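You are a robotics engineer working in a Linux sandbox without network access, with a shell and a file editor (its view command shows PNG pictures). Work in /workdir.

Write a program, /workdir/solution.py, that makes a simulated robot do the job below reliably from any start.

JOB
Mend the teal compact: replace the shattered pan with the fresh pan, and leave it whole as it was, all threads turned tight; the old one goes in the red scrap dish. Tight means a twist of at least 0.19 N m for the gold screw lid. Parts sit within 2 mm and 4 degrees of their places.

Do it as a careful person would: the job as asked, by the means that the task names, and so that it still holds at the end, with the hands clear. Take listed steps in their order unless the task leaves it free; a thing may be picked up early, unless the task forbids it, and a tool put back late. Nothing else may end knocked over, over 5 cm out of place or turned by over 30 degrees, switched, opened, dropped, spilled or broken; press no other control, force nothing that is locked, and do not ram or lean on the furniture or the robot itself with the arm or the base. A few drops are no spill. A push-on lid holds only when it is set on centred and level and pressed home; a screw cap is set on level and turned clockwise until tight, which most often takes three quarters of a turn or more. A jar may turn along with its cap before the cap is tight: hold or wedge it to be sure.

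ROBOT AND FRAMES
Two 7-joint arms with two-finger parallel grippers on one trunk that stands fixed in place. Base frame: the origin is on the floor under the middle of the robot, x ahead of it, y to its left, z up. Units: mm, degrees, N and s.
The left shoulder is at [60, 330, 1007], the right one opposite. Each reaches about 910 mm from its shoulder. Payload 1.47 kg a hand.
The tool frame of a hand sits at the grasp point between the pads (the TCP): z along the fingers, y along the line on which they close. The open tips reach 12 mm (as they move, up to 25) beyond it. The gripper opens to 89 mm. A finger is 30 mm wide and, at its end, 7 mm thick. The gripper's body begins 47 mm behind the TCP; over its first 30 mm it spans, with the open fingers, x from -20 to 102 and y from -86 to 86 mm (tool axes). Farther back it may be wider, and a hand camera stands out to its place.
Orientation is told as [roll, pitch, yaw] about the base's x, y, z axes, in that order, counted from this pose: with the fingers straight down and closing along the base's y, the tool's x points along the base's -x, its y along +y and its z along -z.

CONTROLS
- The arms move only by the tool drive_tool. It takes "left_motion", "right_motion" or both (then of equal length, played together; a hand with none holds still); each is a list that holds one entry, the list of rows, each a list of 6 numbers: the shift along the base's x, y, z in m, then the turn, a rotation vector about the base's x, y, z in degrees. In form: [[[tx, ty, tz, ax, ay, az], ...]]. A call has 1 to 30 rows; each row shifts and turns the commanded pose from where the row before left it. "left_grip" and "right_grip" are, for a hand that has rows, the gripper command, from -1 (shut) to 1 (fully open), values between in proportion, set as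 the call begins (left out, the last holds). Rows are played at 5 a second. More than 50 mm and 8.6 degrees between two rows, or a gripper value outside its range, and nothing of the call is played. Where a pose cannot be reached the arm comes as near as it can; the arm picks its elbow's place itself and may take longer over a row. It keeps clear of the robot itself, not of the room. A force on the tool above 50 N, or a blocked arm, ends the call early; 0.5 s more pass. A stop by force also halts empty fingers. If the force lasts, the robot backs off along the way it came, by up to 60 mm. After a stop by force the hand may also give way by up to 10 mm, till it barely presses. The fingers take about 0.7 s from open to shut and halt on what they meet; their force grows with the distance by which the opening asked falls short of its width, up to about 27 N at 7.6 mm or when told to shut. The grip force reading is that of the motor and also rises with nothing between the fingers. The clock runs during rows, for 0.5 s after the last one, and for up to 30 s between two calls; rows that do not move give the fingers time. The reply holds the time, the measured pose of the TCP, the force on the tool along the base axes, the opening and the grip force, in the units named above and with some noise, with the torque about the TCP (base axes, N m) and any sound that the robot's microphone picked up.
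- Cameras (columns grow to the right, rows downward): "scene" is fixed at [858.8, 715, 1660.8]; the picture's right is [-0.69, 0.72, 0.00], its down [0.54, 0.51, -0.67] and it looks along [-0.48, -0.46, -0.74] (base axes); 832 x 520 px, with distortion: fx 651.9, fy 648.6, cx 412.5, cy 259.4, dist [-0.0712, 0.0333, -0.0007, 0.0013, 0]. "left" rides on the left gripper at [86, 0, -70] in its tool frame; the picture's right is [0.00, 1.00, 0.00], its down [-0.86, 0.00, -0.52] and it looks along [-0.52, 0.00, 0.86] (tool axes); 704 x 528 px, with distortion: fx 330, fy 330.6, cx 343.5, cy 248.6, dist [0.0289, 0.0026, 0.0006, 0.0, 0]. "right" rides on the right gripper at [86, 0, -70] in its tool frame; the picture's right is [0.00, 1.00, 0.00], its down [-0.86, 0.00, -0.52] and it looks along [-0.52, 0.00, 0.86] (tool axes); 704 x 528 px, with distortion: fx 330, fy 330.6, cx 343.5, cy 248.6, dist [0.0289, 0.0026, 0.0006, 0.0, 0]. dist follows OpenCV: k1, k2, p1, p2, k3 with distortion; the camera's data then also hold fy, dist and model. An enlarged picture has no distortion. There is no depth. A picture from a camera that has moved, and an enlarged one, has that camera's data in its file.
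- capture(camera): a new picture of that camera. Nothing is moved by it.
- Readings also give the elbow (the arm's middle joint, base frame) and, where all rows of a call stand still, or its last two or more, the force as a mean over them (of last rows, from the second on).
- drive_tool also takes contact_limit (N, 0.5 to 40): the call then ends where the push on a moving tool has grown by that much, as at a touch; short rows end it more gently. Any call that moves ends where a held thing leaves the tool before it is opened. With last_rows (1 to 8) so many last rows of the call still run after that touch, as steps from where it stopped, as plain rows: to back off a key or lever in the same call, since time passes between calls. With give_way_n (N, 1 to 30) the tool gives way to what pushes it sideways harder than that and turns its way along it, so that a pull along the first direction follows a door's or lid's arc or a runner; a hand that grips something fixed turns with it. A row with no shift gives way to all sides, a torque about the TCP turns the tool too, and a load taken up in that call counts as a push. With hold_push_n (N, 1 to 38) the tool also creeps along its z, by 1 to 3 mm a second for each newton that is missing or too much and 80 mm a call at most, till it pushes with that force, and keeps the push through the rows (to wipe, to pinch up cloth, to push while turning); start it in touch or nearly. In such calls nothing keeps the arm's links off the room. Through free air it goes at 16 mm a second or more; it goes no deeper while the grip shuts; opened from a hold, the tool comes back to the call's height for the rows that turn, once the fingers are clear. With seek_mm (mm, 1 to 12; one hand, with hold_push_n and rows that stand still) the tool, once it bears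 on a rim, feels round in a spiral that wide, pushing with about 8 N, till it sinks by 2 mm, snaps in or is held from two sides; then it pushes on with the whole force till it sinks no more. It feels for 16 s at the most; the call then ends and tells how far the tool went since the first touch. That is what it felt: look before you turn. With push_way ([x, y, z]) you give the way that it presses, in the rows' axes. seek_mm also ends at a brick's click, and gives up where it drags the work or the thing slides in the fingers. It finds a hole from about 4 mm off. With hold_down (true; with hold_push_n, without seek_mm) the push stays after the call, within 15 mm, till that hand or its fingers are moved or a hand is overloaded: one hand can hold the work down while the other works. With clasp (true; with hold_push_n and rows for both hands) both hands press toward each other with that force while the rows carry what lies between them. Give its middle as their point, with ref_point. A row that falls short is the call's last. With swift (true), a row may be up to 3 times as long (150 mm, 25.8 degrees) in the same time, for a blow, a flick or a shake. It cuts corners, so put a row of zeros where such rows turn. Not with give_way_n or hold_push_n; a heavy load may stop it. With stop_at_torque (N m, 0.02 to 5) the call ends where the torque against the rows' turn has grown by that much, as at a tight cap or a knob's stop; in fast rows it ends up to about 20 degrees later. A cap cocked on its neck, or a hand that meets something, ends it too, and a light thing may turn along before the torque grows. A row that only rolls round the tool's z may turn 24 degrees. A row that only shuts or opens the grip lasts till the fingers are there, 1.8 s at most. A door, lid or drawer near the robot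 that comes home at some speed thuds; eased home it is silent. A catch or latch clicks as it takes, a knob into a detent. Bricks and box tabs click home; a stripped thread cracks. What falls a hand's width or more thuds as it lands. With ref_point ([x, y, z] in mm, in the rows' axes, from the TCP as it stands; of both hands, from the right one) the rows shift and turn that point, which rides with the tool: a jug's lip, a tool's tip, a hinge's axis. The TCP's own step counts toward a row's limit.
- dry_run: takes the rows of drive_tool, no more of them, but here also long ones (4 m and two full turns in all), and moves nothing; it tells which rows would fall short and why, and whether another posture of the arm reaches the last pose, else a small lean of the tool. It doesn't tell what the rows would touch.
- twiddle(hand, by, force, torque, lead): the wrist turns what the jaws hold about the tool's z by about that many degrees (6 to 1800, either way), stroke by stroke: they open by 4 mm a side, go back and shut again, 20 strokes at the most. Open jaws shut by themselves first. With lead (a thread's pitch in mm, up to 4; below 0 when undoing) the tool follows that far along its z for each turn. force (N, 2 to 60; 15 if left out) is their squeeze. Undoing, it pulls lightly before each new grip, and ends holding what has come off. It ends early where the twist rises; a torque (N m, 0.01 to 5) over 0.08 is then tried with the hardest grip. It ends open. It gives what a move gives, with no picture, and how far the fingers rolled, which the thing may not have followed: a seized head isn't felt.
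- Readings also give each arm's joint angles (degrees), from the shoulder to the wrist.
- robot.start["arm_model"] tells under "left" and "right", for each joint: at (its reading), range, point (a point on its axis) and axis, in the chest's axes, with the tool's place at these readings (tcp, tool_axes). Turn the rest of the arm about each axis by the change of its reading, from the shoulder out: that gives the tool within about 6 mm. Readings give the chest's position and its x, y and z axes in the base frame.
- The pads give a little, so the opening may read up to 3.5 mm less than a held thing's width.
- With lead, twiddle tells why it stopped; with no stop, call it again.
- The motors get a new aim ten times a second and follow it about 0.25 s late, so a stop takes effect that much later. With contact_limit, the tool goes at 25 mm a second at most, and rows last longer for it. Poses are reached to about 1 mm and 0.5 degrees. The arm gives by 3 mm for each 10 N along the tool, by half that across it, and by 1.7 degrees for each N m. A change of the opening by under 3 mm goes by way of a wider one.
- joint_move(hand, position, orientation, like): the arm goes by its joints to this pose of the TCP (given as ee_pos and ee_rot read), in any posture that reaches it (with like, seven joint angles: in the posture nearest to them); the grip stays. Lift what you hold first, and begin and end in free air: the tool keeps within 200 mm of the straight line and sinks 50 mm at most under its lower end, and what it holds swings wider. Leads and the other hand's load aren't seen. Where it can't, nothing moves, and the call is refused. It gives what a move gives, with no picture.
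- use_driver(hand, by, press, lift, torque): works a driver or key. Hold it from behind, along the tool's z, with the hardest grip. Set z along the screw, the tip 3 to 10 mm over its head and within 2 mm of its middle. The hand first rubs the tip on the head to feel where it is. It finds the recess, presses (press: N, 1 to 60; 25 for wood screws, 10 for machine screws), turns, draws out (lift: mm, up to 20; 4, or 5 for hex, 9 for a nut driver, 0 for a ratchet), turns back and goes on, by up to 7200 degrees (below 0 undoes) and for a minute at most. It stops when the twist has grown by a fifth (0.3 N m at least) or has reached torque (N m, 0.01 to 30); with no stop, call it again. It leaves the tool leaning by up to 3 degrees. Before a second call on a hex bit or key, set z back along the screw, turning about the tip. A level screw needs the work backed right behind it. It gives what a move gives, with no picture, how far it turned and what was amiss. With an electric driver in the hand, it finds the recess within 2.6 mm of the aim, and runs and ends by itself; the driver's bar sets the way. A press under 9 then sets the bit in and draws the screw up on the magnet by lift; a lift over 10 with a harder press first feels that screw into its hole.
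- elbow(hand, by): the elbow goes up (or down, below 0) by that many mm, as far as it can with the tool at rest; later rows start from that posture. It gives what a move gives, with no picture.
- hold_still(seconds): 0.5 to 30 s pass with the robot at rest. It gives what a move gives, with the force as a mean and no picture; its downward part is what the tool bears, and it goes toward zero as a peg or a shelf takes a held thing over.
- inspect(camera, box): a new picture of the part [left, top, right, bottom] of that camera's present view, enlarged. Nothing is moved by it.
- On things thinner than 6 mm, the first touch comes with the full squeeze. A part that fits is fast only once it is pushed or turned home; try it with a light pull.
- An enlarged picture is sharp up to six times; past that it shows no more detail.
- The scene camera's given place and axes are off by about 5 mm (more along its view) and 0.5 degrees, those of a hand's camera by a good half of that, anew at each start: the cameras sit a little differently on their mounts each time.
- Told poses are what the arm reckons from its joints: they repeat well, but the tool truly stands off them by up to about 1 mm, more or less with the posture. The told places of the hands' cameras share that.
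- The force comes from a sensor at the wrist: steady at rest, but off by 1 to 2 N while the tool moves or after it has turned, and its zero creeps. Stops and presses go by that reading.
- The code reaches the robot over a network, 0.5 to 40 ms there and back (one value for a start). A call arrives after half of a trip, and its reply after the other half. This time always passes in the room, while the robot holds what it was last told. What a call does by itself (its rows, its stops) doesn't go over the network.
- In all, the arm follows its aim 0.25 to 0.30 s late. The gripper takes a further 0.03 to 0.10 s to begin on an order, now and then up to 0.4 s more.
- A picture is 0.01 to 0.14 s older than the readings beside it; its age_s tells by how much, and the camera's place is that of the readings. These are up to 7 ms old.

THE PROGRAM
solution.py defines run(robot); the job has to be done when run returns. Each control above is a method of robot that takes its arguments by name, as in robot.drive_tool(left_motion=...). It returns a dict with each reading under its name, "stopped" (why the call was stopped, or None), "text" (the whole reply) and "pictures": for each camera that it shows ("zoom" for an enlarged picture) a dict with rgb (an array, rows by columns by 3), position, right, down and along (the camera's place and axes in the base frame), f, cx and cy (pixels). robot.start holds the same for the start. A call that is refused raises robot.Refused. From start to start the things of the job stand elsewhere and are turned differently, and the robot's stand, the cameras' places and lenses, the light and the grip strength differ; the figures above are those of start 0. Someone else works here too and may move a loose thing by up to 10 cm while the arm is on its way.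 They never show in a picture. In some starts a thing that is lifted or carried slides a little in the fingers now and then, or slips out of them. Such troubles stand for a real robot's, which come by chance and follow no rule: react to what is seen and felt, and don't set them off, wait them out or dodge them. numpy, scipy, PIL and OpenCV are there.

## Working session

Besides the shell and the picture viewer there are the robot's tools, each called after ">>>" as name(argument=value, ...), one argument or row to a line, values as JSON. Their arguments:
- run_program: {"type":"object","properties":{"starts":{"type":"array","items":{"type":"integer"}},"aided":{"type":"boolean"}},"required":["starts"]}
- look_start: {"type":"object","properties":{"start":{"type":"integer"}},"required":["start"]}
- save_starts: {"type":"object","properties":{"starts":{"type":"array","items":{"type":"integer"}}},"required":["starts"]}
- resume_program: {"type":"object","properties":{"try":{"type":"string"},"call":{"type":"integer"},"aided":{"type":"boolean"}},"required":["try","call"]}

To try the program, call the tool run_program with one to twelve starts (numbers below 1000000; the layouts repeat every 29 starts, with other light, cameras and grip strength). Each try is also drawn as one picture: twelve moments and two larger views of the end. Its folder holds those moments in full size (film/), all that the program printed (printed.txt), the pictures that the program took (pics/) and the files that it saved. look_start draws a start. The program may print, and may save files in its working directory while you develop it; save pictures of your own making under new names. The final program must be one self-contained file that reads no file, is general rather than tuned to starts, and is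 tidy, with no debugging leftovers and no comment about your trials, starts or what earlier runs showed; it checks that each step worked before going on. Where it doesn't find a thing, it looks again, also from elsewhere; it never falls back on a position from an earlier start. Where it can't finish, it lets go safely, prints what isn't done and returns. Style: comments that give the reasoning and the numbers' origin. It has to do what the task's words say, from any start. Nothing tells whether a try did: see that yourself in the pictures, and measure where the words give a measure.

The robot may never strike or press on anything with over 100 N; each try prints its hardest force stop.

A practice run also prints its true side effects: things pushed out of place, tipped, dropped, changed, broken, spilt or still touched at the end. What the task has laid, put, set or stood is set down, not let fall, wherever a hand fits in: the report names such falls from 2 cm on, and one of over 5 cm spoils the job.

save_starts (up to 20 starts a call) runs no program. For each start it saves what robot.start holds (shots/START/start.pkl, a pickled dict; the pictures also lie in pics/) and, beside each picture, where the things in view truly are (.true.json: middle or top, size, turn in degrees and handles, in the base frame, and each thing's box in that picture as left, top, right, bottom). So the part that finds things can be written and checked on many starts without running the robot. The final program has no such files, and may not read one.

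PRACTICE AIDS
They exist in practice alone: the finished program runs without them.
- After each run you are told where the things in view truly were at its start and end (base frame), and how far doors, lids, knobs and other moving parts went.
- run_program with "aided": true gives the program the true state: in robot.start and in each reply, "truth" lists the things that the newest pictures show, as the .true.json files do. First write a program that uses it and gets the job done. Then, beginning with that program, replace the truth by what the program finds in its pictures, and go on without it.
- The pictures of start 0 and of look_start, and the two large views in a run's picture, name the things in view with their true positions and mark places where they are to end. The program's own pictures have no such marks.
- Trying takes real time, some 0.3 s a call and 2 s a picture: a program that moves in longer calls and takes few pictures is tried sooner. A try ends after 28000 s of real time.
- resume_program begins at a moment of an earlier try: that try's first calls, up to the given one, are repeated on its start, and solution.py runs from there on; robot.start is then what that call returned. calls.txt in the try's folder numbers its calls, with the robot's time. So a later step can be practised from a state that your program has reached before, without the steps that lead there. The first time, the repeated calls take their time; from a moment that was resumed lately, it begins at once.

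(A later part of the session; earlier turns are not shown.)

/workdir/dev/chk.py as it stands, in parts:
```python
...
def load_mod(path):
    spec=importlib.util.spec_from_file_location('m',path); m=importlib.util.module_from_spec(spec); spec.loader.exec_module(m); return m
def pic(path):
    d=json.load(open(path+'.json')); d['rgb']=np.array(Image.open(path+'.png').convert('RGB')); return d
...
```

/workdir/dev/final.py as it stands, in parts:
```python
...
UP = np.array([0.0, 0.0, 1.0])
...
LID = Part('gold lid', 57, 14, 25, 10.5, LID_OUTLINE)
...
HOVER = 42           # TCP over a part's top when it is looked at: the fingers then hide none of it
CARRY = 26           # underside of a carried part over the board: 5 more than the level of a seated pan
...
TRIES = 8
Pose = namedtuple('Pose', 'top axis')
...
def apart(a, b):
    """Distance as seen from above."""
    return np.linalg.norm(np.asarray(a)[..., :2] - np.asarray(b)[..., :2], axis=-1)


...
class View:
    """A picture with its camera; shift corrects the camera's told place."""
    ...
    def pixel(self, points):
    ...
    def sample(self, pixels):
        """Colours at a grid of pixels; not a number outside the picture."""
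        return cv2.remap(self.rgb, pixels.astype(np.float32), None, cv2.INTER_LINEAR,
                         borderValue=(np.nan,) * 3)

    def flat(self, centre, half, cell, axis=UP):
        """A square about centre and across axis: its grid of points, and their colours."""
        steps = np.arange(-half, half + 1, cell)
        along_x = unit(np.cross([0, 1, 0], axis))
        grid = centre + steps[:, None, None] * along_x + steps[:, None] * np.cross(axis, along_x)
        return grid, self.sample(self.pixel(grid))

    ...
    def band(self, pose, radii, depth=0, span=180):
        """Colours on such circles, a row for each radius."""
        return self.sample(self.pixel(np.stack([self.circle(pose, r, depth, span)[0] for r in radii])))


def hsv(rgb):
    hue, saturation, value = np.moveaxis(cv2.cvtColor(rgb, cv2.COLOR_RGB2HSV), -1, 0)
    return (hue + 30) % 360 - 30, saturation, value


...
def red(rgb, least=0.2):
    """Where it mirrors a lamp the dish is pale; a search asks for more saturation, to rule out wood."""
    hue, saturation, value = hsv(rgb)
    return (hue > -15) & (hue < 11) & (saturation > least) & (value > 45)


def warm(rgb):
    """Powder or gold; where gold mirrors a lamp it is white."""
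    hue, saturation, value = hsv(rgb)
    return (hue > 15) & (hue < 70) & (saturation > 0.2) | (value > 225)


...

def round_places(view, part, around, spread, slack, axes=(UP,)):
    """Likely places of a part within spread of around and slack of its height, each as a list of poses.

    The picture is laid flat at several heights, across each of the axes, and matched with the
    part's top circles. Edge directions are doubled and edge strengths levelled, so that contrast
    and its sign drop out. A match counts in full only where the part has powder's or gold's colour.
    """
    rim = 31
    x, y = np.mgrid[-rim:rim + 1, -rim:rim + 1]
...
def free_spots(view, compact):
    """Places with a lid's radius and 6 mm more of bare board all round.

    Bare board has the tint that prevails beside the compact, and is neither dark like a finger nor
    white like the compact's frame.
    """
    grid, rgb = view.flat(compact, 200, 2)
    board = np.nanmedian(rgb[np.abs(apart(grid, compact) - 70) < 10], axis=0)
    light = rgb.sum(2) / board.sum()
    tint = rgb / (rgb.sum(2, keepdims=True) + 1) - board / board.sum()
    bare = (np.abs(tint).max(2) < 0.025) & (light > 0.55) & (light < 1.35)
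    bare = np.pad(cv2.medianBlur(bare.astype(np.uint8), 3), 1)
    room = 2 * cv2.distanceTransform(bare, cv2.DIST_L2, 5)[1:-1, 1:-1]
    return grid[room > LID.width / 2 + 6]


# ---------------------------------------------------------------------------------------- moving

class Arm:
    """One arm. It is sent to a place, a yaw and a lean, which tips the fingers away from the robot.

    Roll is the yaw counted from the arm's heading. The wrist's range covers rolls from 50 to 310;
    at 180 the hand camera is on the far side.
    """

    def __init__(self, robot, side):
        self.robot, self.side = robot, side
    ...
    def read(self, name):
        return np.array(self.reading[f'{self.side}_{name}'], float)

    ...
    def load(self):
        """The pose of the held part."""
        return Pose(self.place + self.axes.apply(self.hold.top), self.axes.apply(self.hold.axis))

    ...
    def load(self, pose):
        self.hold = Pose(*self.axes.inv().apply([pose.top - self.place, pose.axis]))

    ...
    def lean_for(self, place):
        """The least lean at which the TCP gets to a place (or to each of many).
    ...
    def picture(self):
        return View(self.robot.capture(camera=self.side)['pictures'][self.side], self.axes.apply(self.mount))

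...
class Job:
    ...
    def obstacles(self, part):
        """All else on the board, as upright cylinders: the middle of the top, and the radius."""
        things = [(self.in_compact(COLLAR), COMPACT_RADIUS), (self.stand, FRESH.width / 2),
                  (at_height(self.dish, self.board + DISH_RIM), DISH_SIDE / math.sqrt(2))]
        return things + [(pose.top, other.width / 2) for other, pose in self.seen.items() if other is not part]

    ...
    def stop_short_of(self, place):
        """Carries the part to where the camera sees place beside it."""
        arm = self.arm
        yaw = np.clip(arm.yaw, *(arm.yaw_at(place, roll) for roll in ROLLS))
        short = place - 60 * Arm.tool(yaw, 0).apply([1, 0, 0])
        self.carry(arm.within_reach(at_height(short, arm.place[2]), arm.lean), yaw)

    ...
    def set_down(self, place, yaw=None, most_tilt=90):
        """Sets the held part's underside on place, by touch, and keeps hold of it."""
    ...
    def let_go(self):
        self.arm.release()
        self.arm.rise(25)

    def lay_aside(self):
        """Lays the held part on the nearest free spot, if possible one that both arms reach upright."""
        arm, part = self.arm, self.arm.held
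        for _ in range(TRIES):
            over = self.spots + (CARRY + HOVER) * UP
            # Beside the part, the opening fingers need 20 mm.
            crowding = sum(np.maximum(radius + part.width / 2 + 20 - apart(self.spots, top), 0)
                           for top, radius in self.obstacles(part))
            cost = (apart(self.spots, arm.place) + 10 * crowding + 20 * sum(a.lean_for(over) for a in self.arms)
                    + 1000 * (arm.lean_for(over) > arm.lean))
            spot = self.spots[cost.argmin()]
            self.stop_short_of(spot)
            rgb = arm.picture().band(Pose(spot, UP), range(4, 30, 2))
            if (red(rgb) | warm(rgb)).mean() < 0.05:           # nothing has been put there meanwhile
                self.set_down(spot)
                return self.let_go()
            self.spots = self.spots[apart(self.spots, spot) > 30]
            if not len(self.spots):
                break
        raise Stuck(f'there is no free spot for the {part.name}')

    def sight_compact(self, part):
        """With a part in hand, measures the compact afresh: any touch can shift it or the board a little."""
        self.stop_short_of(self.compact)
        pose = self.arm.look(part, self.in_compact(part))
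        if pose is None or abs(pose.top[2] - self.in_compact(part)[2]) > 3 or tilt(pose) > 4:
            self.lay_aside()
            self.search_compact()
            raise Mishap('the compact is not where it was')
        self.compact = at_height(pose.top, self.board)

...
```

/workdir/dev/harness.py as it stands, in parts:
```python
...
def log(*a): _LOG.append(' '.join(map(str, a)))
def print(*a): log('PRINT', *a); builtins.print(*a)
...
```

View /workdir/dev/m214788.png

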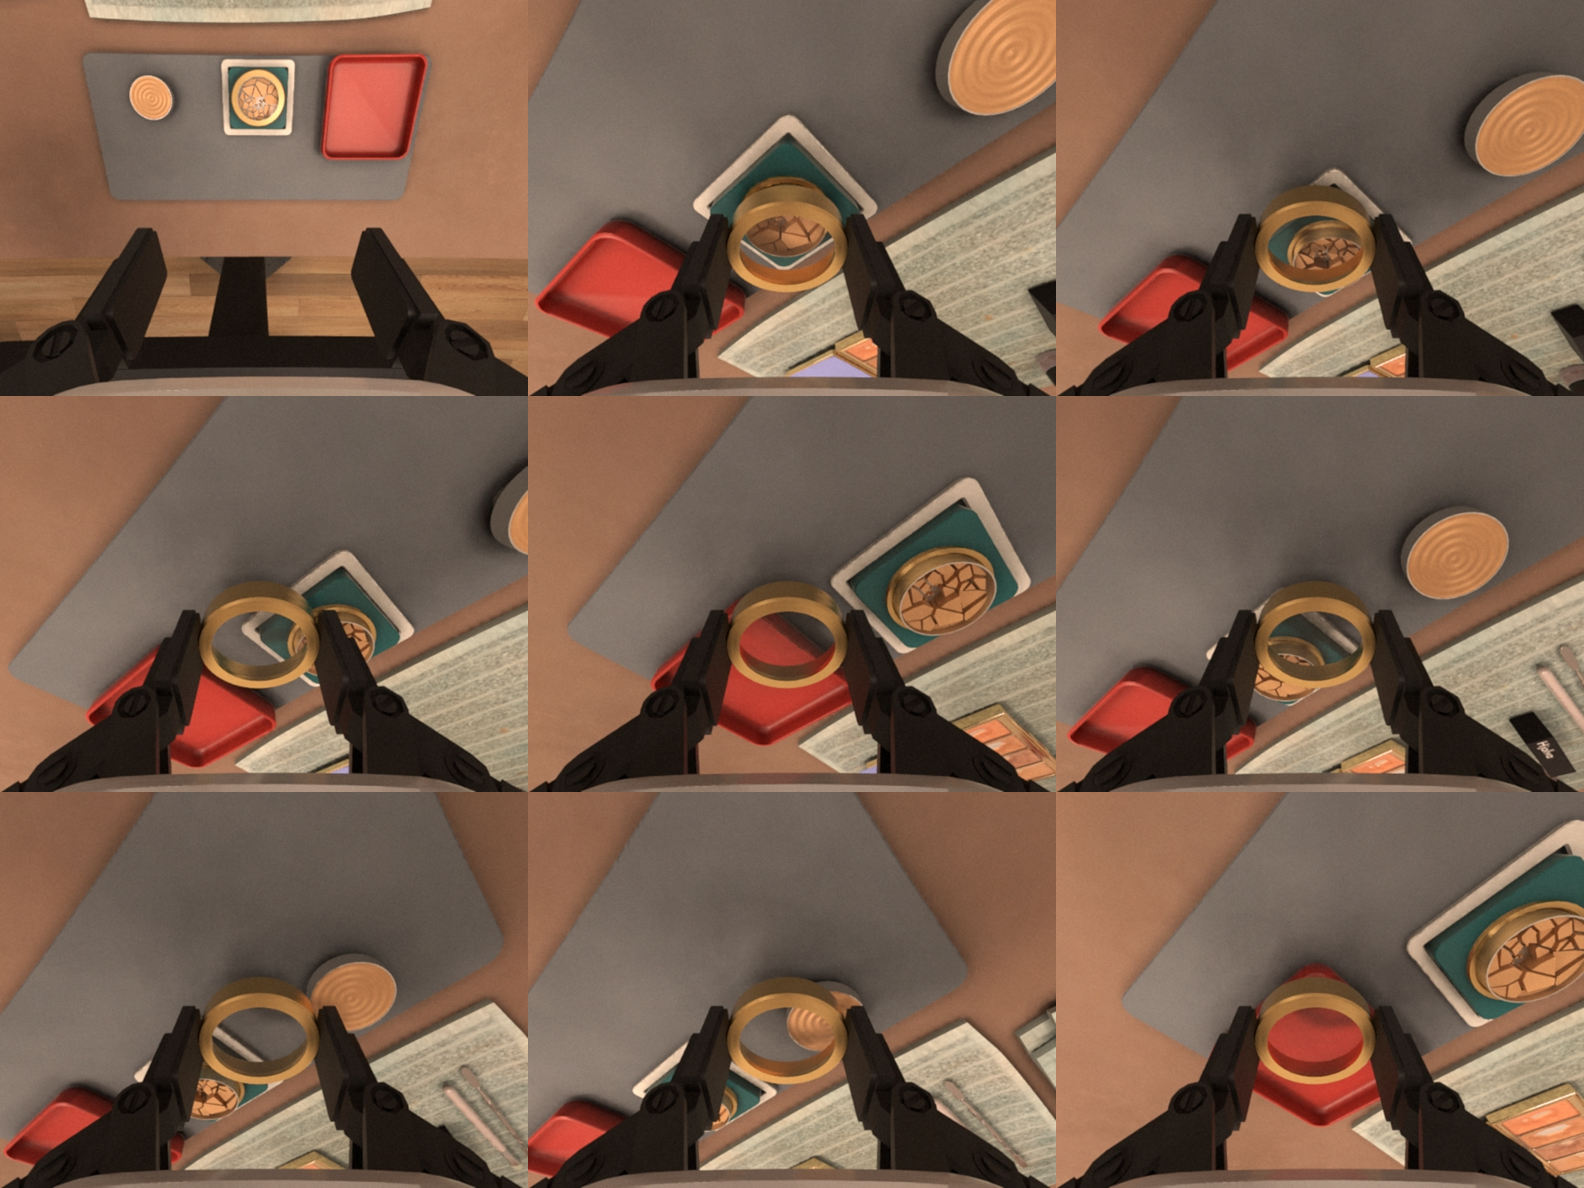

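```bash
cd /workdir; cat > dev/t19.py <<'E'
import sys,glob,json,numpy as np,pickle
sys.path.insert(0,'dev')
from chk import load_mod,pic
S=load_mod('dev/final.py')
V=S.View(pic('runs/056_start214788/pics/057_right'))
rgb=V.band(S.Pose(np.array([545,-30,770.]),S.UP),range(4,30,2)); h,s,v=S.hsv(rgb)
print('failed spot: hue %.0f..%.0f sat %.2f..%.2f val %.0f..%.0f flagged %.2f'%(*np.percentile(h,[5,95]),*np.percentile(s,[5,95]),*np.percentile(v,[5,95]),(S.red(rgb)|S.warm(rgb)).mean()))
# board colour per start and camera, from the last picture at hand height whose place is known to be over the compact
rows={}
for d in sorted(glob.glob('runs/*')):
    st=d.split('start')[-1]
    for side in ('left','right'):
        if (st,side) in rows: continue
        for f in sorted(glob.glob(f'{d}/pics/*_{side}.json'))[1:]:
            j=json.load(open(f))
            if not 895<j['position'][2]<910: continue
            V=S.View(pic(f[:-5])); tz=np.array(j['along'])*0.86-np.array(j['down'])*0.52; tx=-np.array(j['along'])*0.52-np.array(j['down'])*0.86
            tcp=V.eye-86*tx+70*tz
            g,rgb=V.flat(np.array([tcp[0]-75,tcp[1],770]),20,2)
            if np.isnan(rgb).mean()>0.3: continue
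            c=np.nanmedian(rgb.reshape(-1,3),0)
            if c.mean()<45: continue
            rows[st,side]=c; break
C=np.array(list(rows.values())); K=list(rows)
rg,bg=C[:,0]/C[:,1],C[:,2]/C[:,1]
print(len(C),'cameras')
for n,x in (('r/g',rg),('b/g',bg),('r/b',rg/bg),('g/sqrt(rb)',1/np.sqrt(rg*bg)),('level',C.mean(1))):
    print(n,np.round(np.percentile(x,[0,2,10,50,90,98,100]),2),'low',K[x.argmin()],'high',K[x.argmax()])
print([ (K[i],round(float(rg[i]/bg[i]),2)) for i in np.argsort(-rg/bg)[:8]])
print([ (K[i],round(float(rg[i]/bg[i]),2)) for i in np.argsort(rg/bg)[:8]])
E
python3 dev/t19.py; cat dev/build.sh; cat dev/harness.py | head -80
```

```text
failed spot: hue 23..29 sat 0.19..0.21 val 98..114 flagged 0.53
182 cameras
r/g [0.89 0.91 0.94 0.98 1.08 1.26 1.44] low ('1111', 'right') high ('5', 'right')
b/g [0.7  0.82 0.9  1.01 1.06 1.1  1.13] low ('907318', 'left') high ('331876', 'left')
r/b [0.82 0.83 0.89 0.97 1.19 1.48 1.64] low ('2', 'right') high ('9', 'left')
g/sqrt(rb) [0.85 0.93 0.98 1.01 1.03 1.08 1.11] low ('5', 'right') high ('907318', 'left')
level [ 51.01  57.43  72.62 100.14 122.74 141.81 159.74] low ('907318', 'left') high ('2003', 'right')
[(('9', 'left'), 1.64), (('907318', 'left'), 1.64), (('610001', 'left'), 1.5), (('5', 'right'), 1.5), (('18', 'right'), 1.47), (('19', 'left'), 1.45), (('610007', 'left'), 1.36), (('988207', 'left'), 1.35)]
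[(('2', 'right'), 0.82), (('331876', 'left'), 0.83), (('1111', 'right'), 0.83), (('4', 'right'), 0.83), (('23', 'left'), 0.83), (('202', 'right'), 0.85), (('715482', 'right'), 0.85), (('303', 'right'), 0.85)]
#!/bin/sh
# build.sh [faultfile]: dev build with harness
cd /workdir; cat dev/final.py dev/harness.py $1 > solution.py; python3 -c "import solution"


# ======================= development harness (never part of the final program) =======================
import builtins, zlib, traceback
np.set_printoptions(suppress=True, precision=1, linewidth=200)
_LOG = []; _T = {}
_NM = {LID.name: ('gold screw lid', 7), OLD.name: ('shattered pan', 5), FRESH.name: ('fresh pan', 5), COLLAR.name: ('teal compact', 7)}
_KEEP = [v[0] for v in _NM.values()] + ['red scrap dish', 'small work board']
def log(*a): _LOG.append(' '.join(map(str, a)))
def print(*a): log('PRINT', *a); builtins.print(*a)
class _Proxy:
    def __init__(s, robot): s.r = robot; s.start = robot.start; s.Refused = robot.Refused; s.n = 0; s.note(robot.start)
    def note(s, r):
        ch = []
        for t in r.get('truth', []):
            if t['name'] in _KEEP:
                o = _T.get(t['name'])
                if o is None or o['centre'] != t['centre'] or o['tilt'] != t['tilt']: ch.append(f"{t['name'].split()[-2][:5]} {t['centre']} y{t['yaw']} t{t['tilt']}")
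                _T[t['name']] = t
        return ch
    def __getattr__(s, name):
        def call(**kw):
            s.n += 1
            r = getattr(s.r, name)(**kw); ch = s.note(r)
            side = kw.get('hand') or next((k.split('_')[0] for k in kw if k.endswith('_motion')), None)
            if side:
                f = [x.name for x in traceback.extract_stack()[-10:-1] if x.name not in ('follow', 'drive', 'shift', '<genexpr>', 'move', 'run', '_run', 'do', 'carry_out', 'attempt', '<lambda>', 'w')]
                log(s.n, side[0], '/'.join(f[-3:]), r['time_s'], r[side + '_ee_pos'], r[side + '_ee_rot'], 'F', r[side + '_ft_force'], 'T', r[side + '_torque'][2], 'gap', r[side + '_finger_gap'], ch or '', (r['stopped'] or '')[:150])
            elif ch: log(s.n, name, ch)
            return r
        return call
_look = Arm.look; _measure = measure; _fit = fit_outline; _Q = []
_best = best_fit
def best_fit(*a):
    q, p = _best(*a); _Q.append(round(float(q), 2))
    return q, p
def w(self, part, around, spread=30, slack=12):
    _Q.clear(); p = _look(self, part, around, spread, slack); t = _T.get(_NM[part.name][0])
    e = None if p is None or t is None else p.top - np.array(t['centre']) - [0, 0, _NM[part.name][1]]
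    log('  LOOK', self.side[0], part.name, None if p is None else f'{p.top} tilt {tilt(p):.1f}', 'err', e, 'q', _Q, 'mount', self.mount)
    return p
Arm.look = w
_spot = Job.spot_compact
def spot_compact(self, *a):
    r = _spot(self, *a)
    if r: log('  TEAL %.2f' % teal(self.arm.close_up.band(r[1], [30, 33, 36], r[0].level - BODY, 90)).mean(), r[0].name)
    return r
Job.spot_compact = spot_compact
_run = run
def run(robot):
    p = _Proxy(robot)
    key = zlib.crc32(repr(robot.start['left_ee_pos']).encode())
    if 'inject' in globals(): inject(p, key)
    try: _run(p)
    finally: open('log.txt', 'w').write('\n'.join(_LOG) + '\n')
_fh = Job.feel_height
def feel_height(self, up):
    _fh(self, up); log('  FELT', self.arm.side, up.name, 'board %.1f droop %.1f' % (self.board, self.arm.droop))
Job.feel_height = feel_height
```

```bash
cd /workdir; cat > dev/t20.py <<'E'
import sys,glob,json,numpy as np,pickle
sys.path.insert(0,'dev')
from chk import load_mod,pic
S=load_mod('dev/final.py')
rows={}
for d in sorted(glob.glob('runs/*'))[::-1]:
    st=d.split('start')[-1]
    for side in ('left','right'):
        if (st,side) in rows: continue
        for f in sorted(glob.glob(f'{d}/pics/*_{side}.json'))[1:][::-1]:
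            j=json.load(open(f))
            if not (1060<j['position'][2]<1090 and j['along'][2]<-0.93): continue
            V=S.View(pic(f[:-5]))
            g,rgb=V.flat(np.array([V.eye[0]-85,V.eye[1]+20,770]),16,2)
            x=rgb.reshape(-1,3)
            if np.isnan(x).any() or x.std(0).max()>4: continue
            rows[st,side]=np.median(x,0); break
C=np.array(list(rows.values())); K=list(rows)
rg,bg=C[:,0]/C[:,1],C[:,2]/C[:,1]
print(len(C),'cameras')
for n,x in (('r/g',rg),('b/g',bg),('r/b',rg/bg),('g/sqrt(rb)',1/np.sqrt(rg*bg)),('level',C.mean(1))):
    print(n,np.round(np.percentile(x,[0,2,10,50,90,98,100]),2),'low',K[x.argmin()],'high',K[x.argmax()])
print([ (K[i],round(float(rg[i]/bg[i]),2)) for i in np.argsort(-rg/bg)[:8]])
print([ (K[i],round(float(rg[i]/bg[i]),2)) for i in np.argsort(rg/bg)[:8]])
pickle.dump(rows,open('dev/casts.pkl','wb'))
E
python3 dev/t20.py; cat dev/f_misc.py
```

```text
179 cameras
r/g [0.89 0.92 0.94 0.98 1.03 1.06 1.12] low ('715482', 'left') high ('214788', 'right')
b/g [0.9  0.94 0.97 1.02 1.07 1.1  1.13] low ('1111', 'right') high ('331876', 'left')
r/b [0.82 0.83 0.89 0.96 1.06 1.12 1.24] low ('715482', 'left') high ('1111', 'right')
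g/sqrt(rb) [0.96 0.97 0.98 1.   1.02 1.03 1.04] low ('10', 'left') high ('2006', 'left')
level [ 78.1   84.12  93.07 116.27 143.68 151.49 162.92] low ('610009', 'left') high ('309122', 'right')
[(('1111', 'right'), 1.24), (('214788', 'right'), 1.23), (('610009', 'right'), 1.16), (('3', 'right'), 1.14), (('2007', 'right'), 1.11), (('2012', 'left'), 1.1), (('610009', 'left'), 1.09), (('1010', 'left'), 1.09)]
[(('715482', 'left'), 0.82), (('331876', 'left'), 0.83), (('4', 'right'), 0.83), (('23', 'left'), 0.83), (('2', 'right'), 0.83), (('715482', 'right'), 0.85), (('202', 'right'), 0.85), (('378431', 'left'), 0.86)]
import random
def inject(p, key):
    rnd = random.Random(key + SEED); done = set()
    def once(k):
        if k in done: return False
        done.add(k); return True
    def off(lo, hi):
        a = rnd.uniform(0, 6.28); return rnd.uniform(lo, hi) * np.array([math.cos(a), math.sin(a), 0])
    _set = Job.set_down
    def set_down(self, place, *a, **k):
        if apart(place, self.compact) < 2 and once(('set', self.arm.held.name)):
            o = off(2.2, 5); place = place + o; log('FAULT offset', self.arm.held.name, o)
        return _set(self, place, *a, **k)
    Job.set_down = set_down
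    _turn = Arm.turn
    def turn(self, by, *a, **k):
        if k.get('stop_at_torque', 0) > 0.3 and by > 0 and rnd.random() < 0.4 and once('short'):
            by = by * 0.2; log('FAULT short stroke')
        return _turn(self, by, *a, **k)
    Arm.turn = turn
    _pick = Job.pick_up
    def pick_up(self, part, *a):
        if part is not OLD and once(('wrong', part.name)):
            o = off(40, 100); self.seen[part] = Pose(self.seen[part].top + o, UP); log('FAULT wrong place', part.name, o)
        return _pick(self, part, *a)
    Job.pick_up = pick_up
    _stop = Job.stop_short_of
    _scrap = Job.search_dish
    def search_dish(self):
        _scrap(self)
        if rnd.random() < 0.5 and once('dish'):
            o = off(30, 70); self.dish = self.dish + o; log('FAULT wrong dish', o)
    Job.search_dish = search_dish
SEED = 3
```

```bash
cd /workdir; python3 - <<'E'
s=open('dev/final.py').read()

s=s.replace('''def round_places(view, part, around, spread, slack, axes=(UP,)):''','''def tint(rgb):
    """Each colour's share of the light, which a shadow hardly changes."""
    return rgb / (rgb.sum(-1, keepdims=True) + 1)


def round_places(view, part, around, spread, slack, axes=(UP,)):''')

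s=s.replace('''    tint = rgb / (rgb.sum(2, keepdims=True) + 1) - board / board.sum()
    bare = (np.abs(tint).max(2) < 0.025) & (light > 0.55) & (light < 1.35)
''','''    bare = (np.abs(tint(rgb) - tint(board)).max(2) < 0.025) & (light > 0.55) & (light < 1.35)
''')

s=s.replace('''    return grid[room > LID.width / 2 + 6]
''','''    return grid[room > LID.width / 2 + 6]


def covered(view, spot, spots):
    """The share of one of the free spots that no longer looks like the rest of them.

    A colour cast can make the grey board itself look warm, so only the difference counts: powder,
    gold and the dish are 0.1 or more off the board's tint.
    """
    board = np.nanmedian(view.sample(view.pixel(np.vstack([spot, spots[::10]])[None])), axis=(0, 1))
    rgb = view.band(Pose(spot, UP), range(4, 30, 2))
    return (np.abs(tint(rgb) - tint(board)).max(2) > 0.06).mean()
''')

a=s.index('    def lay_aside(self):'); b=s.index('    def sight_compact(')
s=s[:a]+'''    def lay_aside(self):
        """Lays the held part on the nearest free spot, if possible one that both arms reach upright.

        Something may have been put there meanwhile, so the spot is looked at first. If none looks
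        free, the least covered one is taken, and the touch tells.
        """
        arm, part = self.arm, self.arm.held
        over = self.spots + (CARRY + HOVER) * UP
        # Beside the part, the opening fingers need 20 mm.
        crowding = sum(np.maximum(radius + part.width / 2 + 20 - apart(self.spots, top), 0)
                       for top, radius in self.obstacles(part))
        cost = (apart(self.spots, arm.place) + 10 * crowding + 20 * sum(a.lean_for(over) for a in self.arms)
                + 1000 * (arm.lean_for(over) > arm.lean))
        tried = []
        for _ in range(TRIES):
            spot = self.spots[cost.argmin()]
            self.stop_short_of(spot)
            tried.append((covered(arm.picture(), spot, self.spots), spot))
            if tried[-1][0] < 0.05:
                break
            cost[apart(self.spots, spot) < 30] = np.inf
        self.set_down(min(tried, key=score_of)[1])
        self.let_go()

'''+s[b:]
open('dev/final.py','w').write(s)
E
cp dev/final.py dev/final_v9.py; diff dev/final_v8.py dev/final_v9.py | head -5
cat > dev/t21.py <<'E'
# the spot check on stored pictures: every carry picture of the lid, real free spots and spots known to be covered
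import sys,glob,json,numpy as np
sys.path.insert(0,'dev')
from chk import load_mod,pic
S=load_mod('dev/final.py')
free,taken,diffs=[],[],[]
for d in sorted(glob.glob('runs/0[3-5]*')):
    fs=[f[:-5] for f in sorted(glob.glob(d+'/pics/*_right.json')+glob.glob(d+'/pics/*_left.json')) if not f.split('/')[-1].startswith('000')]
    J=[json.load(open(f+'.json')) for f in fs]
    up=[i for i,j in enumerate(J) if 24<=int(fs[i].split('/')[-1][:3])<=34 and 1060<j['position'][2]<1075]
    if not up: continue
    i=up[0]; c=np.array([*J[i]['position'][:2],770.]); c[:2]=np.round(c[:2]/[50,50]-[0.56,0])*50+[28,0]
    spots=S.free_spots(S.View(pic(fs[i])),c)
    low=[k for k in range(i,len(fs)) if J[k]['position'][2]<892]
    if len(low)<2 or not len(spots): continue
    k=low[1]; V=S.View(pic(fs[k])); j=J[k]
    tz=np.array(j['along'])*0.86-np.array(j['down'])*0.52; tx=-np.array(j['along'])*0.52-np.array(j['down'])*0.86
    spot=V.eye-86*tx+70*tz+60*tx; spot[2]=770
    if S.apart(spots,spot).min()>6: continue
    free.append((S.covered(V,spot,spots),d))
    rgb=V.band(S.Pose(spot,S.UP),range(4,30,2)); board=np.nanmedian(V.sample(V.pixel(spots[::10][None])),axis=(0,1))
    diffs.append(np.nanpercentile(np.abs(S.tint(rgb)-S.tint(board)).max(2),95))
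    # a spot on the fresh pan, where that is in view
    p=c+[0,115,0]; rgb=V.band(S.Pose(p+15*S.UP,S.UP),range(4,18,2))
    if not np.isnan(rgb).any(): taken.append(np.median(np.abs(S.tint(rgb)-S.tint(board)).max(2)))
print(len(free),'free spots; worst',sorted(free)[-3:])
print('95th percentile of tint difference on bare board',np.round(np.percentile(diffs,[50,90,100]),3))
print(len(taken),'powder tint difference',np.round(np.percentile(taken,[0,10,50,100]),3))
E
python3 dev/t21.py
```

```text
163a164,168
> def tint(rgb):
>     """Each colour's share of the light, which a shadow hardly changes."""
>     return rgb / (rgb.sum(-1, keepdims=True) + 1)
> 
78 free spots; worst [(np.float64(0.0), 'runs/056_start331876'), (np.float64(0.0), 'runs/056_start378431'), (np.float64(0.0), 'runs/056_start392005')]
95th percentile of tint difference on bare board [0.003 0.004 0.007]
10 powder tint difference [0.104 0.104 0.105 0.11 ]
```

```bash
cd /workdir; sed -i 's/tint(board)).max(2) > 0.06).mean()/tint(board)).max(2) > 0.04).mean()/' dev/final.py; cp dev/final.py dev/final_v9.py
python3 - <<'E'
import json,glob,pickle
rows=pickle.load(open('dev/casts.pkl','rb'))
plan={'214788':(1.05,1,0.95),'1111':(1.07,0.96,0.97),'610009':(0.86,0.8,0.72),'715482':(0.95,1,1.06),'331876':(1.1,1.17,1.25),'309122':(1.25,1.17,1.1),'202':(0.74,0.82,0.84),'2007':(1.04,1.07,0.92)}
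T={}
for st,g in plan.items():
    d=sorted(glob.glob(f'runs/*_start{st}'))[-1]
    if not glob.glob(d+'/pics/000_left.json'): d=sorted(glob.glob(f'runs/*_start{st}/pics/000_left.json'))[0].split('/pics')[0]
    T[tuple(round(v) for v in json.load(open(d+'/pics/000_left.json'))['position'])]=g
    print(st,[ (s,(rows[st,s]*g).round(), round(float(rows[st,s][0]*g[0]/rows[st,s][2]/g[2]),2)) for s in ('left','right') if (st,s) in rows])
open('dev/f_cast.py','w').write('''
GAINS = %r
def inject(p, key):
    at = np.array(p.start['pictures']['left']['position'])
    g = np.array(GAINS[min(GAINS, key=lambda k: np.linalg.norm(at - k))]); log('FAULT gains', list(g))
    init = View.__init__
    def cast(self, picture, shift=0.0):
        init(self, dict(picture, rgb=np.clip(picture['rgb'] * g, 0, 255).round()), shift)
    View.__init__ = cast
''' % T)
E
sh dev/build.sh dev/f_cast.py
```

```text
214788 [('right', array([145., 123., 106.]), 1.36)]
1111 [('left', array([96., 87., 89.]), 1.08), ('right', array([161., 130., 118.]), 1.36)]
610009 [('left', array([70., 62., 54.]), 1.3), ('right', array([111.,  95.,  80.]), 1.39)]
715482 [('left', array([103., 122., 141.]), 0.73), ('right', array([103., 118., 136.]), 0.76)]
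331876 [('left', array([132., 149., 180.]), 0.73), ('right', array([153., 171., 200.]), 0.77)]
309122 [('left', array([147., 143., 145.]), 1.01), ('right', array([194., 191., 187.]), 1.04)]
202 [('left', array([79., 88., 93.]), 0.85), ('right', array([74., 88., 99.]), 0.75)]
2007 [('left', array([133., 139., 115.]), 1.16), ('right', array([149., 147., 119.]), 1.25)]
```

>>> run_program(
  starts=[214788,1111,610009,715482,331876,309122,202,2007],
  aided=true,
)

```text
start 214788: the program ran to its end; ended at 187 s after 161 calls; force stops 0; side effects: none; picture: runs/057_start214788/film.png
truly, at the start (base frame, mm): fresh pan middle [628.0, 65.0, 780.0], turned -90.0 degrees; gold screw lid middle [628.0, -50.0, 786.0], turned -90.0 degrees; shattered pan middle [628.0, -50.0, 784.0], turned -90.0 degrees; scrap dish top [616.0, -175.0, 772.0], turned -90.0 degrees; red scrap dish middle [616.0, -175.0, 776.0], turned -90.0 degrees; small work board middle [588.0, -50.0, 767.0], turned -90.0 degrees; teal compact middle [628.0, -50.0, 775.0], turned -90.0 degrees
truly, at the end (base frame, mm): fresh pan middle [628.0, -50.0, 784.0], turned -91.0 degrees; gold screw lid middle [628.0, -50.0, 786.0], turned 169.0 degrees; shattered pan middle [616.0, -174.0, 777.0], turned -89.0 degrees; scrap dish top [616.0, -175.0, 772.0], turned -90.0 degrees; red scrap dish middle [616.0, -175.0, 776.0], turned -90.0 degrees; small work board middle [588.0, -50.0, 767.0], turned -90.0 degrees; teal compact middle [628.0, -50.0, 775.0], turned -91.0 degrees
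truly, parts that move: palette lid turns from 0 (shut) to 180 (open) degrees: 180 at the start, 180 to 180 on the way, 180 at the end
The compact is mended; its lid was tightened with 0.28 N m.

start 1111: the program ran to its end; ended at 220 s after 181 calls; force stops 0; side effects: none; picture: runs/057_start1111/film.png
truly, at the start (base frame, mm): fresh pan middle [628.0, 165.0, 780.0], turned -90.0 degrees; gold screw lid middle [628.0, 50.0, 786.0], turned -90.0 degrees; shattered pan middle [628.0, 50.0, 784.0], turned -90.0 degrees; scrap dish top [616.0, -75.0, 772.0], turned -90.0 degrees; red scrap dish middle [616.0, -75.0, 776.0], turned -90.0 degrees; small work board middle [588.0, 50.0, 767.0], turned -90.0 degrees; teal compact middle [628.0, 50.0, 775.0], turned -90.0 degrees
truly, at the end (base frame, mm): fresh pan middle [628.0, 50.0, 784.0], turned -92.0 degrees; gold screw lid middle [628.0, 50.0, 786.0], turned 84.0 degrees; shattered pan middle [618.0, -73.0, 777.0], turned -83.0 degrees; scrap dish top [616.0, -75.0, 772.0], turned -90.0 degrees; red scrap dish middle [616.0, -75.0, 776.0], turned -90.0 degrees; small work board middle [588.0, 50.0, 767.0], turned -90.0 degrees; teal compact middle [628.0, 50.0, 775.0], turned -91.0 degrees
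truly, parts that move: palette lid turns from 0 (shut) to 180 (open) degrees: 180 at the start, 180 to 180 on the way, 180 at the end
The compact is mended; its lid was tightened with 0.29 N m.

start 610009: the program ran to its end; ended at 244 s after 194 calls; force stops 0; side effects: none; picture: runs/057_start610009/film.png
truly, at the start (base frame, mm): fresh pan middle [628.0, 165.0, 780.0], turned -90.0 degrees; gold screw lid middle [628.0, 50.0, 786.0], turned -90.0 degrees; shattered pan middle [628.0, 50.0, 784.0], turned -90.0 degrees; scrap dish top [616.0, -75.0, 772.0], turned -90.0 degrees; red scrap dish middle [616.0, -75.0, 776.0], turned -90.0 degrees; small work board middle [588.0, 50.0, 767.0], turned -90.0 degrees; teal compact middle [628.0, 50.0, 775.0], turned -90.0 degrees
truly, at the end (base frame, mm): fresh pan middle [629.0, 50.0, 784.0], turned -91.0 degrees; gold screw lid middle [629.0, 50.0, 786.0], turned 93.0 degrees; shattered pan middle [616.0, -75.0, 777.0], turned -89.0 degrees; scrap dish top [617.0, -75.0, 772.0], turned -90.0 degrees; red scrap dish middle [617.0, -75.0, 776.0], turned -90.0 degrees; small work board middle [589.0, 50.0, 767.0], turned -90.0 degrees; teal compact middle [629.0, 50.0, 775.0], turned -91.0 degrees
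truly, parts that move: palette lid turns from 0 (shut) to 180 (open) degrees: 180 at the start, 180 to 180 on the way, 180 at the end
The compact is mended; its lid was tightened with 0.30 N m.

start 715482: the program ran to its end; ended at 233 s after 183 calls; force stops 0; side effects: none; picture: runs/057_start715482/film.png
truly, at the start (base frame, mm): fresh pan middle [628.0, 165.0, 780.0], turned -90.0 degrees; gold screw lid middle [628.0, 50.0, 786.0], turned -90.0 degrees; shattered pan middle [628.0, 50.0, 784.0], turned -90.0 degrees; scrap dish top [616.0, -75.0, 772.0], turned -90.0 degrees; red scrap dish middle [616.0, -75.0, 776.0], turned -90.0 degrees; small work board middle [588.0, 50.0, 767.0], turned -90.0 degrees; teal compact middle [628.0, 50.0, 775.0], turned -90.0 degrees
truly, at the end (base frame, mm): fresh pan middle [628.0, 50.0, 784.0], turned -91.0 degrees; gold screw lid middle [628.0, 50.0, 786.0], turned 118.0 degrees; shattered pan middle [618.0, -76.0, 777.0], turned -89.0 degrees; scrap dish top [616.0, -75.0, 772.0], turned -90.0 degrees; red scrap dish middle [616.0, -75.0, 776.0], turned -90.0 degrees; small work board middle [588.0, 50.0, 767.0], turned -90.0 degrees; teal compact middle [628.0, 50.0, 775.0], turned -91.0 degrees
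truly, parts that move: palette lid turns from 0 (shut) to 180 (open) degrees: 180 at the start, 180 to 180 on the way, 180 at the end
The compact is mended; its lid was tightened with 0.29 N m.

start 331876: the program ran to its end; ended at 229 s after 192 calls; force stops 0; side effects: none; picture: runs/057_start331876/film.png
truly, at the start (base frame, mm): fresh pan middle [678.0, 215.0, 780.0], turned -90.0 degrees; gold screw lid middle [678.0, 100.0, 786.0], turned -90.0 degrees; shattered pan middle [678.0, 100.0, 784.0], turned -90.0 degrees; scrap dish top [666.0, -25.0, 772.0], turned -90.0 degrees; small work board middle [638.0, 100.0, 767.0], turned -90.0 degrees; teal compact middle [678.0, 100.0, 775.0], turned -90.0 degrees; red scrap dish middle [666.0, -25.0, 776.0], turned -90.0 degrees
truly, at the end (base frame, mm): fresh pan middle [680.0, 99.0, 784.0], turned -91.0 degrees; gold screw lid middle [680.0, 99.0, 786.0], turned 119.0 degrees; shattered pan middle [671.0, -26.0, 777.0], turned -90.0 degrees; scrap dish top [667.0, -26.0, 772.0], turned -90.0 degrees; small work board middle [640.0, 99.0, 767.0], turned -90.0 degrees; teal compact middle [680.0, 99.0, 775.0], turned -91.0 degrees
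truly, parts that move: palette lid turns from 0 (shut) to 180 (open) degrees: 180 at the start, 180 to 180 on the way, 180 at the end
The compact is mended; its lid was tightened with 0.28 N m.

start 309122: the program ran to its end; ended at 230 s after 182 calls; force stops 0; side effects: none; picture: runs/057_start309122/film.png
truly, at the start (base frame, mm): fresh pan middle [678.0, 115.0, 780.0], turned -90.0 degrees; gold screw lid middle [678.0, 0.0, 786.0], turned -90.0 degrees; shattered pan middle [678.0, 0.0, 784.0], turned -90.0 degrees; scrap dish top [666.0, -125.0, 772.0], turned -90.0 degrees; red scrap dish middle [666.0, -125.0, 776.0], turned -90.0 degrees; small work board middle [638.0, 0.0, 767.0], turned -90.0 degrees; teal compact middle [678.0, 0.0, 775.0], turned -90.0 degrees
truly, at the end (base frame, mm): fresh pan middle [678.0, -1.0, 784.0], turned -91.0 degrees; gold screw lid middle [678.0, -1.0, 786.0], turned 93.0 degrees; shattered pan middle [666.0, -127.0, 777.0], turned -89.0 degrees; scrap dish top [666.0, -126.0, 772.0], turned -90.0 degrees; red scrap dish middle [666.0, -126.0, 776.0], turned -90.0 degrees
truly, parts that move: palette lid turns from 0 (shut) to 180 (open) degrees: 180 at the start, 180 to 180 on the way, 180 at the end
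The compact is mended; its lid was tightened with 0.30 N m.

start 202: the program ran to its end; ended at 92 s after 64 calls; force stops 0; side effects: none; picture: runs/057_start202/film.png
truly, at the start (base frame, mm): fresh pan middle [678.0, 115.0, 780.0], turned -90.0 degrees; gold screw lid middle [678.0, 0.0, 786.0], turned -90.0 degrees; shattered pan middle [678.0, 0.0, 784.0], turned -90.0 degrees; scrap dish top [666.0, -125.0, 772.0], turned -90.0 degrees; red scrap dish middle [666.0, -125.0, 776.0], turned -90.0 degrees; small work board middle [638.0, 0.0, 767.0], turned -90.0 degrees; teal compact middle [678.0, 0.0, 775.0], turned -90.0 degrees
truly, at the end (base frame, mm): fresh pan middle [678.0, 115.0, 780.0], turned -90.0 degrees; gold screw lid middle [678.0, 0.0, 786.0], turned -90.0 degrees; shattered pan middle [678.0, 0.0, 784.0], turned -90.0 degrees; scrap dish top [666.0, -125.0, 772.0], turned -90.0 degrees; red scrap dish middle [666.0, -125.0, 776.0], turned -90.0 degrees
truly, parts that move: palette lid turns from 0 (shut) to 180 (open) degrees: 180 at the start, 180 to 180 on the way, 180 at the end
Stopped: the compact gives no steady place. Not done: take off the gold lid; put the shattered pan in the red dish; set the fresh pan into the compact; screw the gold lid on tight.

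start 2007: the program ran to its end; ended at 40 s after 26 calls; force stops 0; side effects: none; picture: runs/057_start2007/film.png
truly, at the start (base frame, mm): fresh pan middle [678.0, 215.0, 780.0], turned -90.0 degrees; gold screw lid middle [678.0, 100.0, 786.0], turned -90.0 degrees; shattered pan middle [678.0, 100.0, 784.0], turned -90.0 degrees; scrap dish top [666.0, -25.0, 772.0], turned -90.0 degrees; red scrap dish middle [666.0, -25.0, 776.0], turned -90.0 degrees
truly, at the end (base frame, mm): fresh pan middle [678.0, 215.0, 780.0], turned -90.0 degrees; gold screw lid middle [678.0, 100.0, 786.0], turned -90.0 degrees; shattered pan middle [678.0, 100.0, 784.0], turned -90.0 degrees; scrap dish top [666.0, -25.0, 772.0], turned -90.0 degrees; small work board middle [638.0, 100.0, 767.0], turned -90.0 degrees; teal compact middle [678.0, 100.0, 775.0], turned -90.0 degrees
truly, parts that move: palette lid turns from 0 (shut) to 180 (open) degrees: 180 at the start, 180 to 180 on the way, 180 at the end
Stopped: the teal compact is not to be seen. Not done: take off the gold lid; put the shattered pan in the red dish; set the fresh pan into the compact; screw the gold lid on tight.
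```

```bash
cd /workdir; cp dev/final.py solution.py; for d in runs/057_*; do echo "== $d $(grep -c LOOK $d/log.txt) looks"; grep -E "FAULT|None err|PRINT|TEAL" $d/log.txt | cut -c1-150 | awk '/TEAL/{t=t" "$2; next}{print}END{print "teal" t}'; done
```

```text
== runs/057_start1111 26 looks
FAULT gains [np.float64(1.07), np.float64(0.96), np.float64(0.97)]
  LOOK l gold lid None err None q [0.39, 0.38] mount [0. 0. 0.]
  LOOK l shattered pan None err None q [0.4, 0.28] mount [0. 0. 0.]
  LOOK l fresh pan None err None q [0.41, 0.28] mount [0. 0. 0.]
PRINT The compact is mended; its lid was tightened with 0.29 N m.
teal 0.67 0.79 0.62 0.65 0.57 0.56 0.72
== runs/057_start2007 6 looks
FAULT gains [np.float64(1.04), np.float64(1.07), np.float64(0.92)]
  LOOK r gold lid None err None q [0.7, 0.23, 0.19, 0.27, 0.4] mount [0. 0. 0.]
  LOOK r gold lid None err None q [0.19, 0.3, 0.29, 0.3, 0.32] mount [0. 0. 0.]
PRINT Stopped: the teal compact is not to be seen. Not done: take off the gold lid; put the shattered pan in the red dish; set the fresh pan into the 
teal
== runs/057_start202 20 looks
FAULT gains [np.float64(0.74), np.float64(0.82), np.float64(0.84)]
  LOOK r gold lid None err None q [0.39, 0.35] mount [0. 0. 0.]
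  LOOK r gold lid None err None q [0.83] mount [0. 0. 0.]
  LOOK r gold lid None err None q [0.84] mount [0. 0. 0.]
  LOOK r gold lid None err None q [0.84] mount [0. 0. 0.]
  LOOK r gold lid None err None q [0.41, 0.84] mount [0. 0. 0.]
  LOOK r gold lid None err None q [0.36, 0.35] mount [0. 0. 0.]
  LOOK r gold lid None err None q [0.84] mount [0. 0. 0.]
  LOOK r gold lid None err None q [0.39, 0.85] mount [0. 0. 0.]
  LOOK r gold lid None err None q [0.83] mount [0. 0. 0.]
  LOOK r gold lid None err None q [0.39, 0.35] mount [0. 0. 0.]
  LOOK r gold lid None err None q [0.84] mount [0. 0. 0.]
  LOOK r gold lid None err None q [0.41, 0.54] mount [0. 0. 0.]
PRINT Stopped: the compact gives no steady place. Not done: take off the gold lid; put the shattered pan in the red dish; set the fresh pan into the c
teal 1.00 1.00 1.00 1.00 0.99 1.00 1.00 1.00
== runs/057_start214788 21 looks
FAULT gains [np.float64(1.05), np.float64(1.0), np.float64(0.95)]
PRINT The compact is mended; its lid was tightened with 0.28 N m.
teal 0.40 0.33 0.39 0.25
== runs/057_start309122 26 looks
FAULT gains [np.float64(1.25), np.float64(1.17), np.float64(1.1)]
  LOOK l gold lid None err None q [0.37, 0.36] mount [0. 0. 0.]
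  LOOK l shattered pan None err None q [0.47, 0.28] mount [0. 0. 0.]
  LOOK l fresh pan None err None q [0.38, 0.27] mount [0. 0. 0.]
PRINT The compact is mended; its lid was tightened with 0.30 N m.
teal 0.56 0.73 0.65 0.63 0.65 0.69 0.73
== runs/057_start331876 24 looks
FAULT gains [np.float64(1.1), np.float64(1.17), np.float64(1.25)]
  LOOK l fresh pan None err None q [0.72, 0.87] mount [-0.9  3.2  1.7]
PRINT The compact is mended; its lid was tightened with 0.28 N m.
teal 0.55 0.68 0.54 0.66
== runs/057_start610009 28 looks
FAULT gains [np.float64(0.86), np.float64(0.8), np.float64(0.72)]
  LOOK r gold lid None err None q [0.87, 0.12, 0.12, 0.25, 0.22] mount [0. 0. 0.]
  LOOK l gold lid None err None q [0.41, 0.4, 0.26, 0.34] mount [0. 0. 0.]
  LOOK l shattered pan None err None q [0.4, 0.28, 0.22, 0.22] mount [0. 0. 0.]
  LOOK l fresh pan None err None q [0.4, 0.29, 0.22, 0.23] mount [0. 0. 0.]
PRINT The compact is mended; its lid was tightened with 0.30 N m.
teal 0.41 0.57 0.32 0.26 0.27 0.43 0.67
== runs/057_start715482 26 looks
FAULT gains [np.float64(0.95), np.float64(1.0), np.float64(1.06)]
  LOOK l gold lid None err None q [0.4, 0.39] mount [0. 0. 0.]
  LOOK l shattered pan None err None q [0.49, 0.29] mount [0. 0. 0.]
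  LOOK l fresh pan None err None q [0.48, 0.29] mount [0. 0. 0.]
PRINT The compact is mended; its lid was tightened with 0.29 N m.
teal 0.76 0.87 0.67 0.80 0.90 0.94 0.92
```

```bash
cd /workdir; cmp solution.py dev/final.py && echo "solution = final"; cmp dev/final.py dev/final_v9.py && echo v9; grep -n "teal(\|warm(\|red(" dev/final.py; grep -n -B3 -A6 "fresh pan None" runs/057_start331876/log.txt | cut -c1-200; ls runs/057_start2007/pics | grep png | tr '\n' ' '; echo; ls runs/057_start202/pics | grep png | tr '\n' ' '; echo;  ls runs/057_start331876/pics | grep png | tr '\n' ' '
```

```text
solution = final
v9
147:def red(rgb, least=0.2):
153:def warm(rgb):
159:def teal(rgb):
188:        score *= np.clip(fftconvolve(warm(rgb), face / face.sum(), 'valid') / 0.8, 0.3, 1)
239:        return warm(ring).mean() > 0.8
241:        return warm(ring).mean() > 0.7 > warm(inside).mean()
246:        return change > 0.055 and warm(inside).mean() > 0.6
247:    return change < 0.045 and warm(inside).mean() > 0.7
284:            inside, all_round = (cv2.boxFilter(red(rgb, 0.38).astype(np.float32), -1, (n, n), normalize=False)
297:    patches, _ = cv2.findContours(red(rgb, 0.38).astype(np.uint8), cv2.RETR_EXTERNAL, cv2.CHAIN_APPROX_NONE)
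320:def covered(view, spot, spots):
604:            if pose and teal(self.arm.close_up.band(pose, [30, 33, 36], part.level - BODY, 90)).mean() > 0.2:
867:            tried.append((covered(arm.picture(), spot, self.spots), spot))
931:        return teal(view.band(collar, [24, 24.5, 25], span=30)).mean() > 0.5
984:        if red(self.arm.picture().band(Pose(floor, UP), range(10, 40, 3))).mean() < 0.85:
992:        top, foot = (red(view.band(pose, [23, 24, 25], depth)) for depth in (0, OLD.height))
23-  FELT left gold lid board 767.4 droop 0.0
24-22 l search_spots/search/overlook 41.2 [608.5, 100.1, 982.4] [0.0, 12.0, -179.7] F [-0.7, 0.1, 0.1] T 0.0 gap 88.8  
25-24 l search_part/search/overlook 42.0 [609.0, 98.5, 997.3] [0.0, 11.9, 179.7] F [-0.3, 0.3, -0.1] T -0.01 gap 88.8  
26:  LOOK l fresh pan None err None q [0.72, 0.87] mount [-0.9  3.2  1.7]
27-28 l search_part/search/overlook 44.4 [608.7, 209.3, 996.9] [0.0, 12.1, 179.9] F [-0.6, 0.0, -0.3] T 0.01 gap 88.8  
28-  LOOK l fresh pan [679.7 214.6 783.9] tilt 2.1 err [ 1.7 -0.4 -1.1] q [0.61, 0.61, 0.91] mount [-0.9  3.2  1.7]
29-32 l unscrew/locate/hover 51.4 [678.7, 98.4, 833.9] [-0.1, 0.0, 49.6] F [-0.1, 0.6, 0.3] T 0.02 gap 70.8  
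30-  LOOK l gold lid [679.2  99.3 792.5] tilt 0.3 err [ 1.2 -0.7 -0.5] q [0.83] mount [-0.9  3.2  1.7]
31-35 l take_lid/unscrew/close_in 52.9 [679.2, 99.8, 833.4] [-0.1, 0.0, 49.6] F [0.1, 0.4, 0.3] T 0.02 gap 70.8  
32-36 l unscrew/close_in/come_down 55.3 [679.3, 99.0, 808.2] [-0.1, 0.0, 49.6] F [0.1, 0.0, -0.1] T 0.0 gap 70.8  
000_left.png 000_right.png 000_scene.png 006_right.png 007_zoom.png 009_right.png 010_zoom.png 013_right.png 014_zoom.png 015_zoom.png 016_zoom.png 019_right.png 020_zoom.png 021_zoom.png 022_zoom.png 025_right.png 026_zoom.png 028_right.png 029_zoom.png 
000_left.png 000_right.png 000_scene.png 006_right.png 007_zoom.png 009_right.png 010_zoom.png 013_right.png 014_zoom.png 017_right.png 018_zoom.png 020_right.png 021_zoom.png 024_right.png 025_zoom.png 027_right.png 028_zoom.png 031_right.png 032_zoom.png 035_right.png 036_zoom.png 038_right.png 039_zoom.png 042_right.png 043_zoom.png 045_right.png 046_zoom.png 049_right.png 050_zoom.png 052_right.png 053_zoom.png 056_right.png 057_zoom.png 060_right.png 061_zoom.png 063_right.png 064_zoom.png 067_right.png 068_zoom.png 070_right.png 071_zoom.png 074_right.png 075_zoom.png 
000_left.png 000_right.png 000_scene.png 006_right.png 007_zoom.png 012_left.png 013_zoom.png 016_left.png 017_zoom.png 019_left.png 020_zoom.png 029_left.png 031_left.png 032_zoom.png 033_zoom.png 036_left.png 037_zoom.png 038_zoom.png 041_left.png 042_zoom.png 061_left.png 062_zoom.png 064_left.png 066_left.png 067_zoom.png 078_left.png 079_zoom.png 082_left.png 084_left.png 085_zoom.png 093_left.png 096_left.png 097_zoom.png 106_left.png 107_zoom.png 108_left.png 109_zoom.png 112_left.png 114_left.png 115_zoom.png 123_left.png 125_left.png 126_zoom.png 135_left.png 136_zoom.png 137_left.png 138_zoom.png 141_left.png 142_zoom.png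 150_left.png 151_zoom.png 153_left.png 154_zoom.png 163_left.png 164_zoom.png 166_left.png 167_zoom.png 175_left.png 176_zoom.png 179_left.png 180_zoom.png 213_left.png 214_zoom.png 216_left.png 217_zoom.png 218_left.png 219_zoom.png 
```

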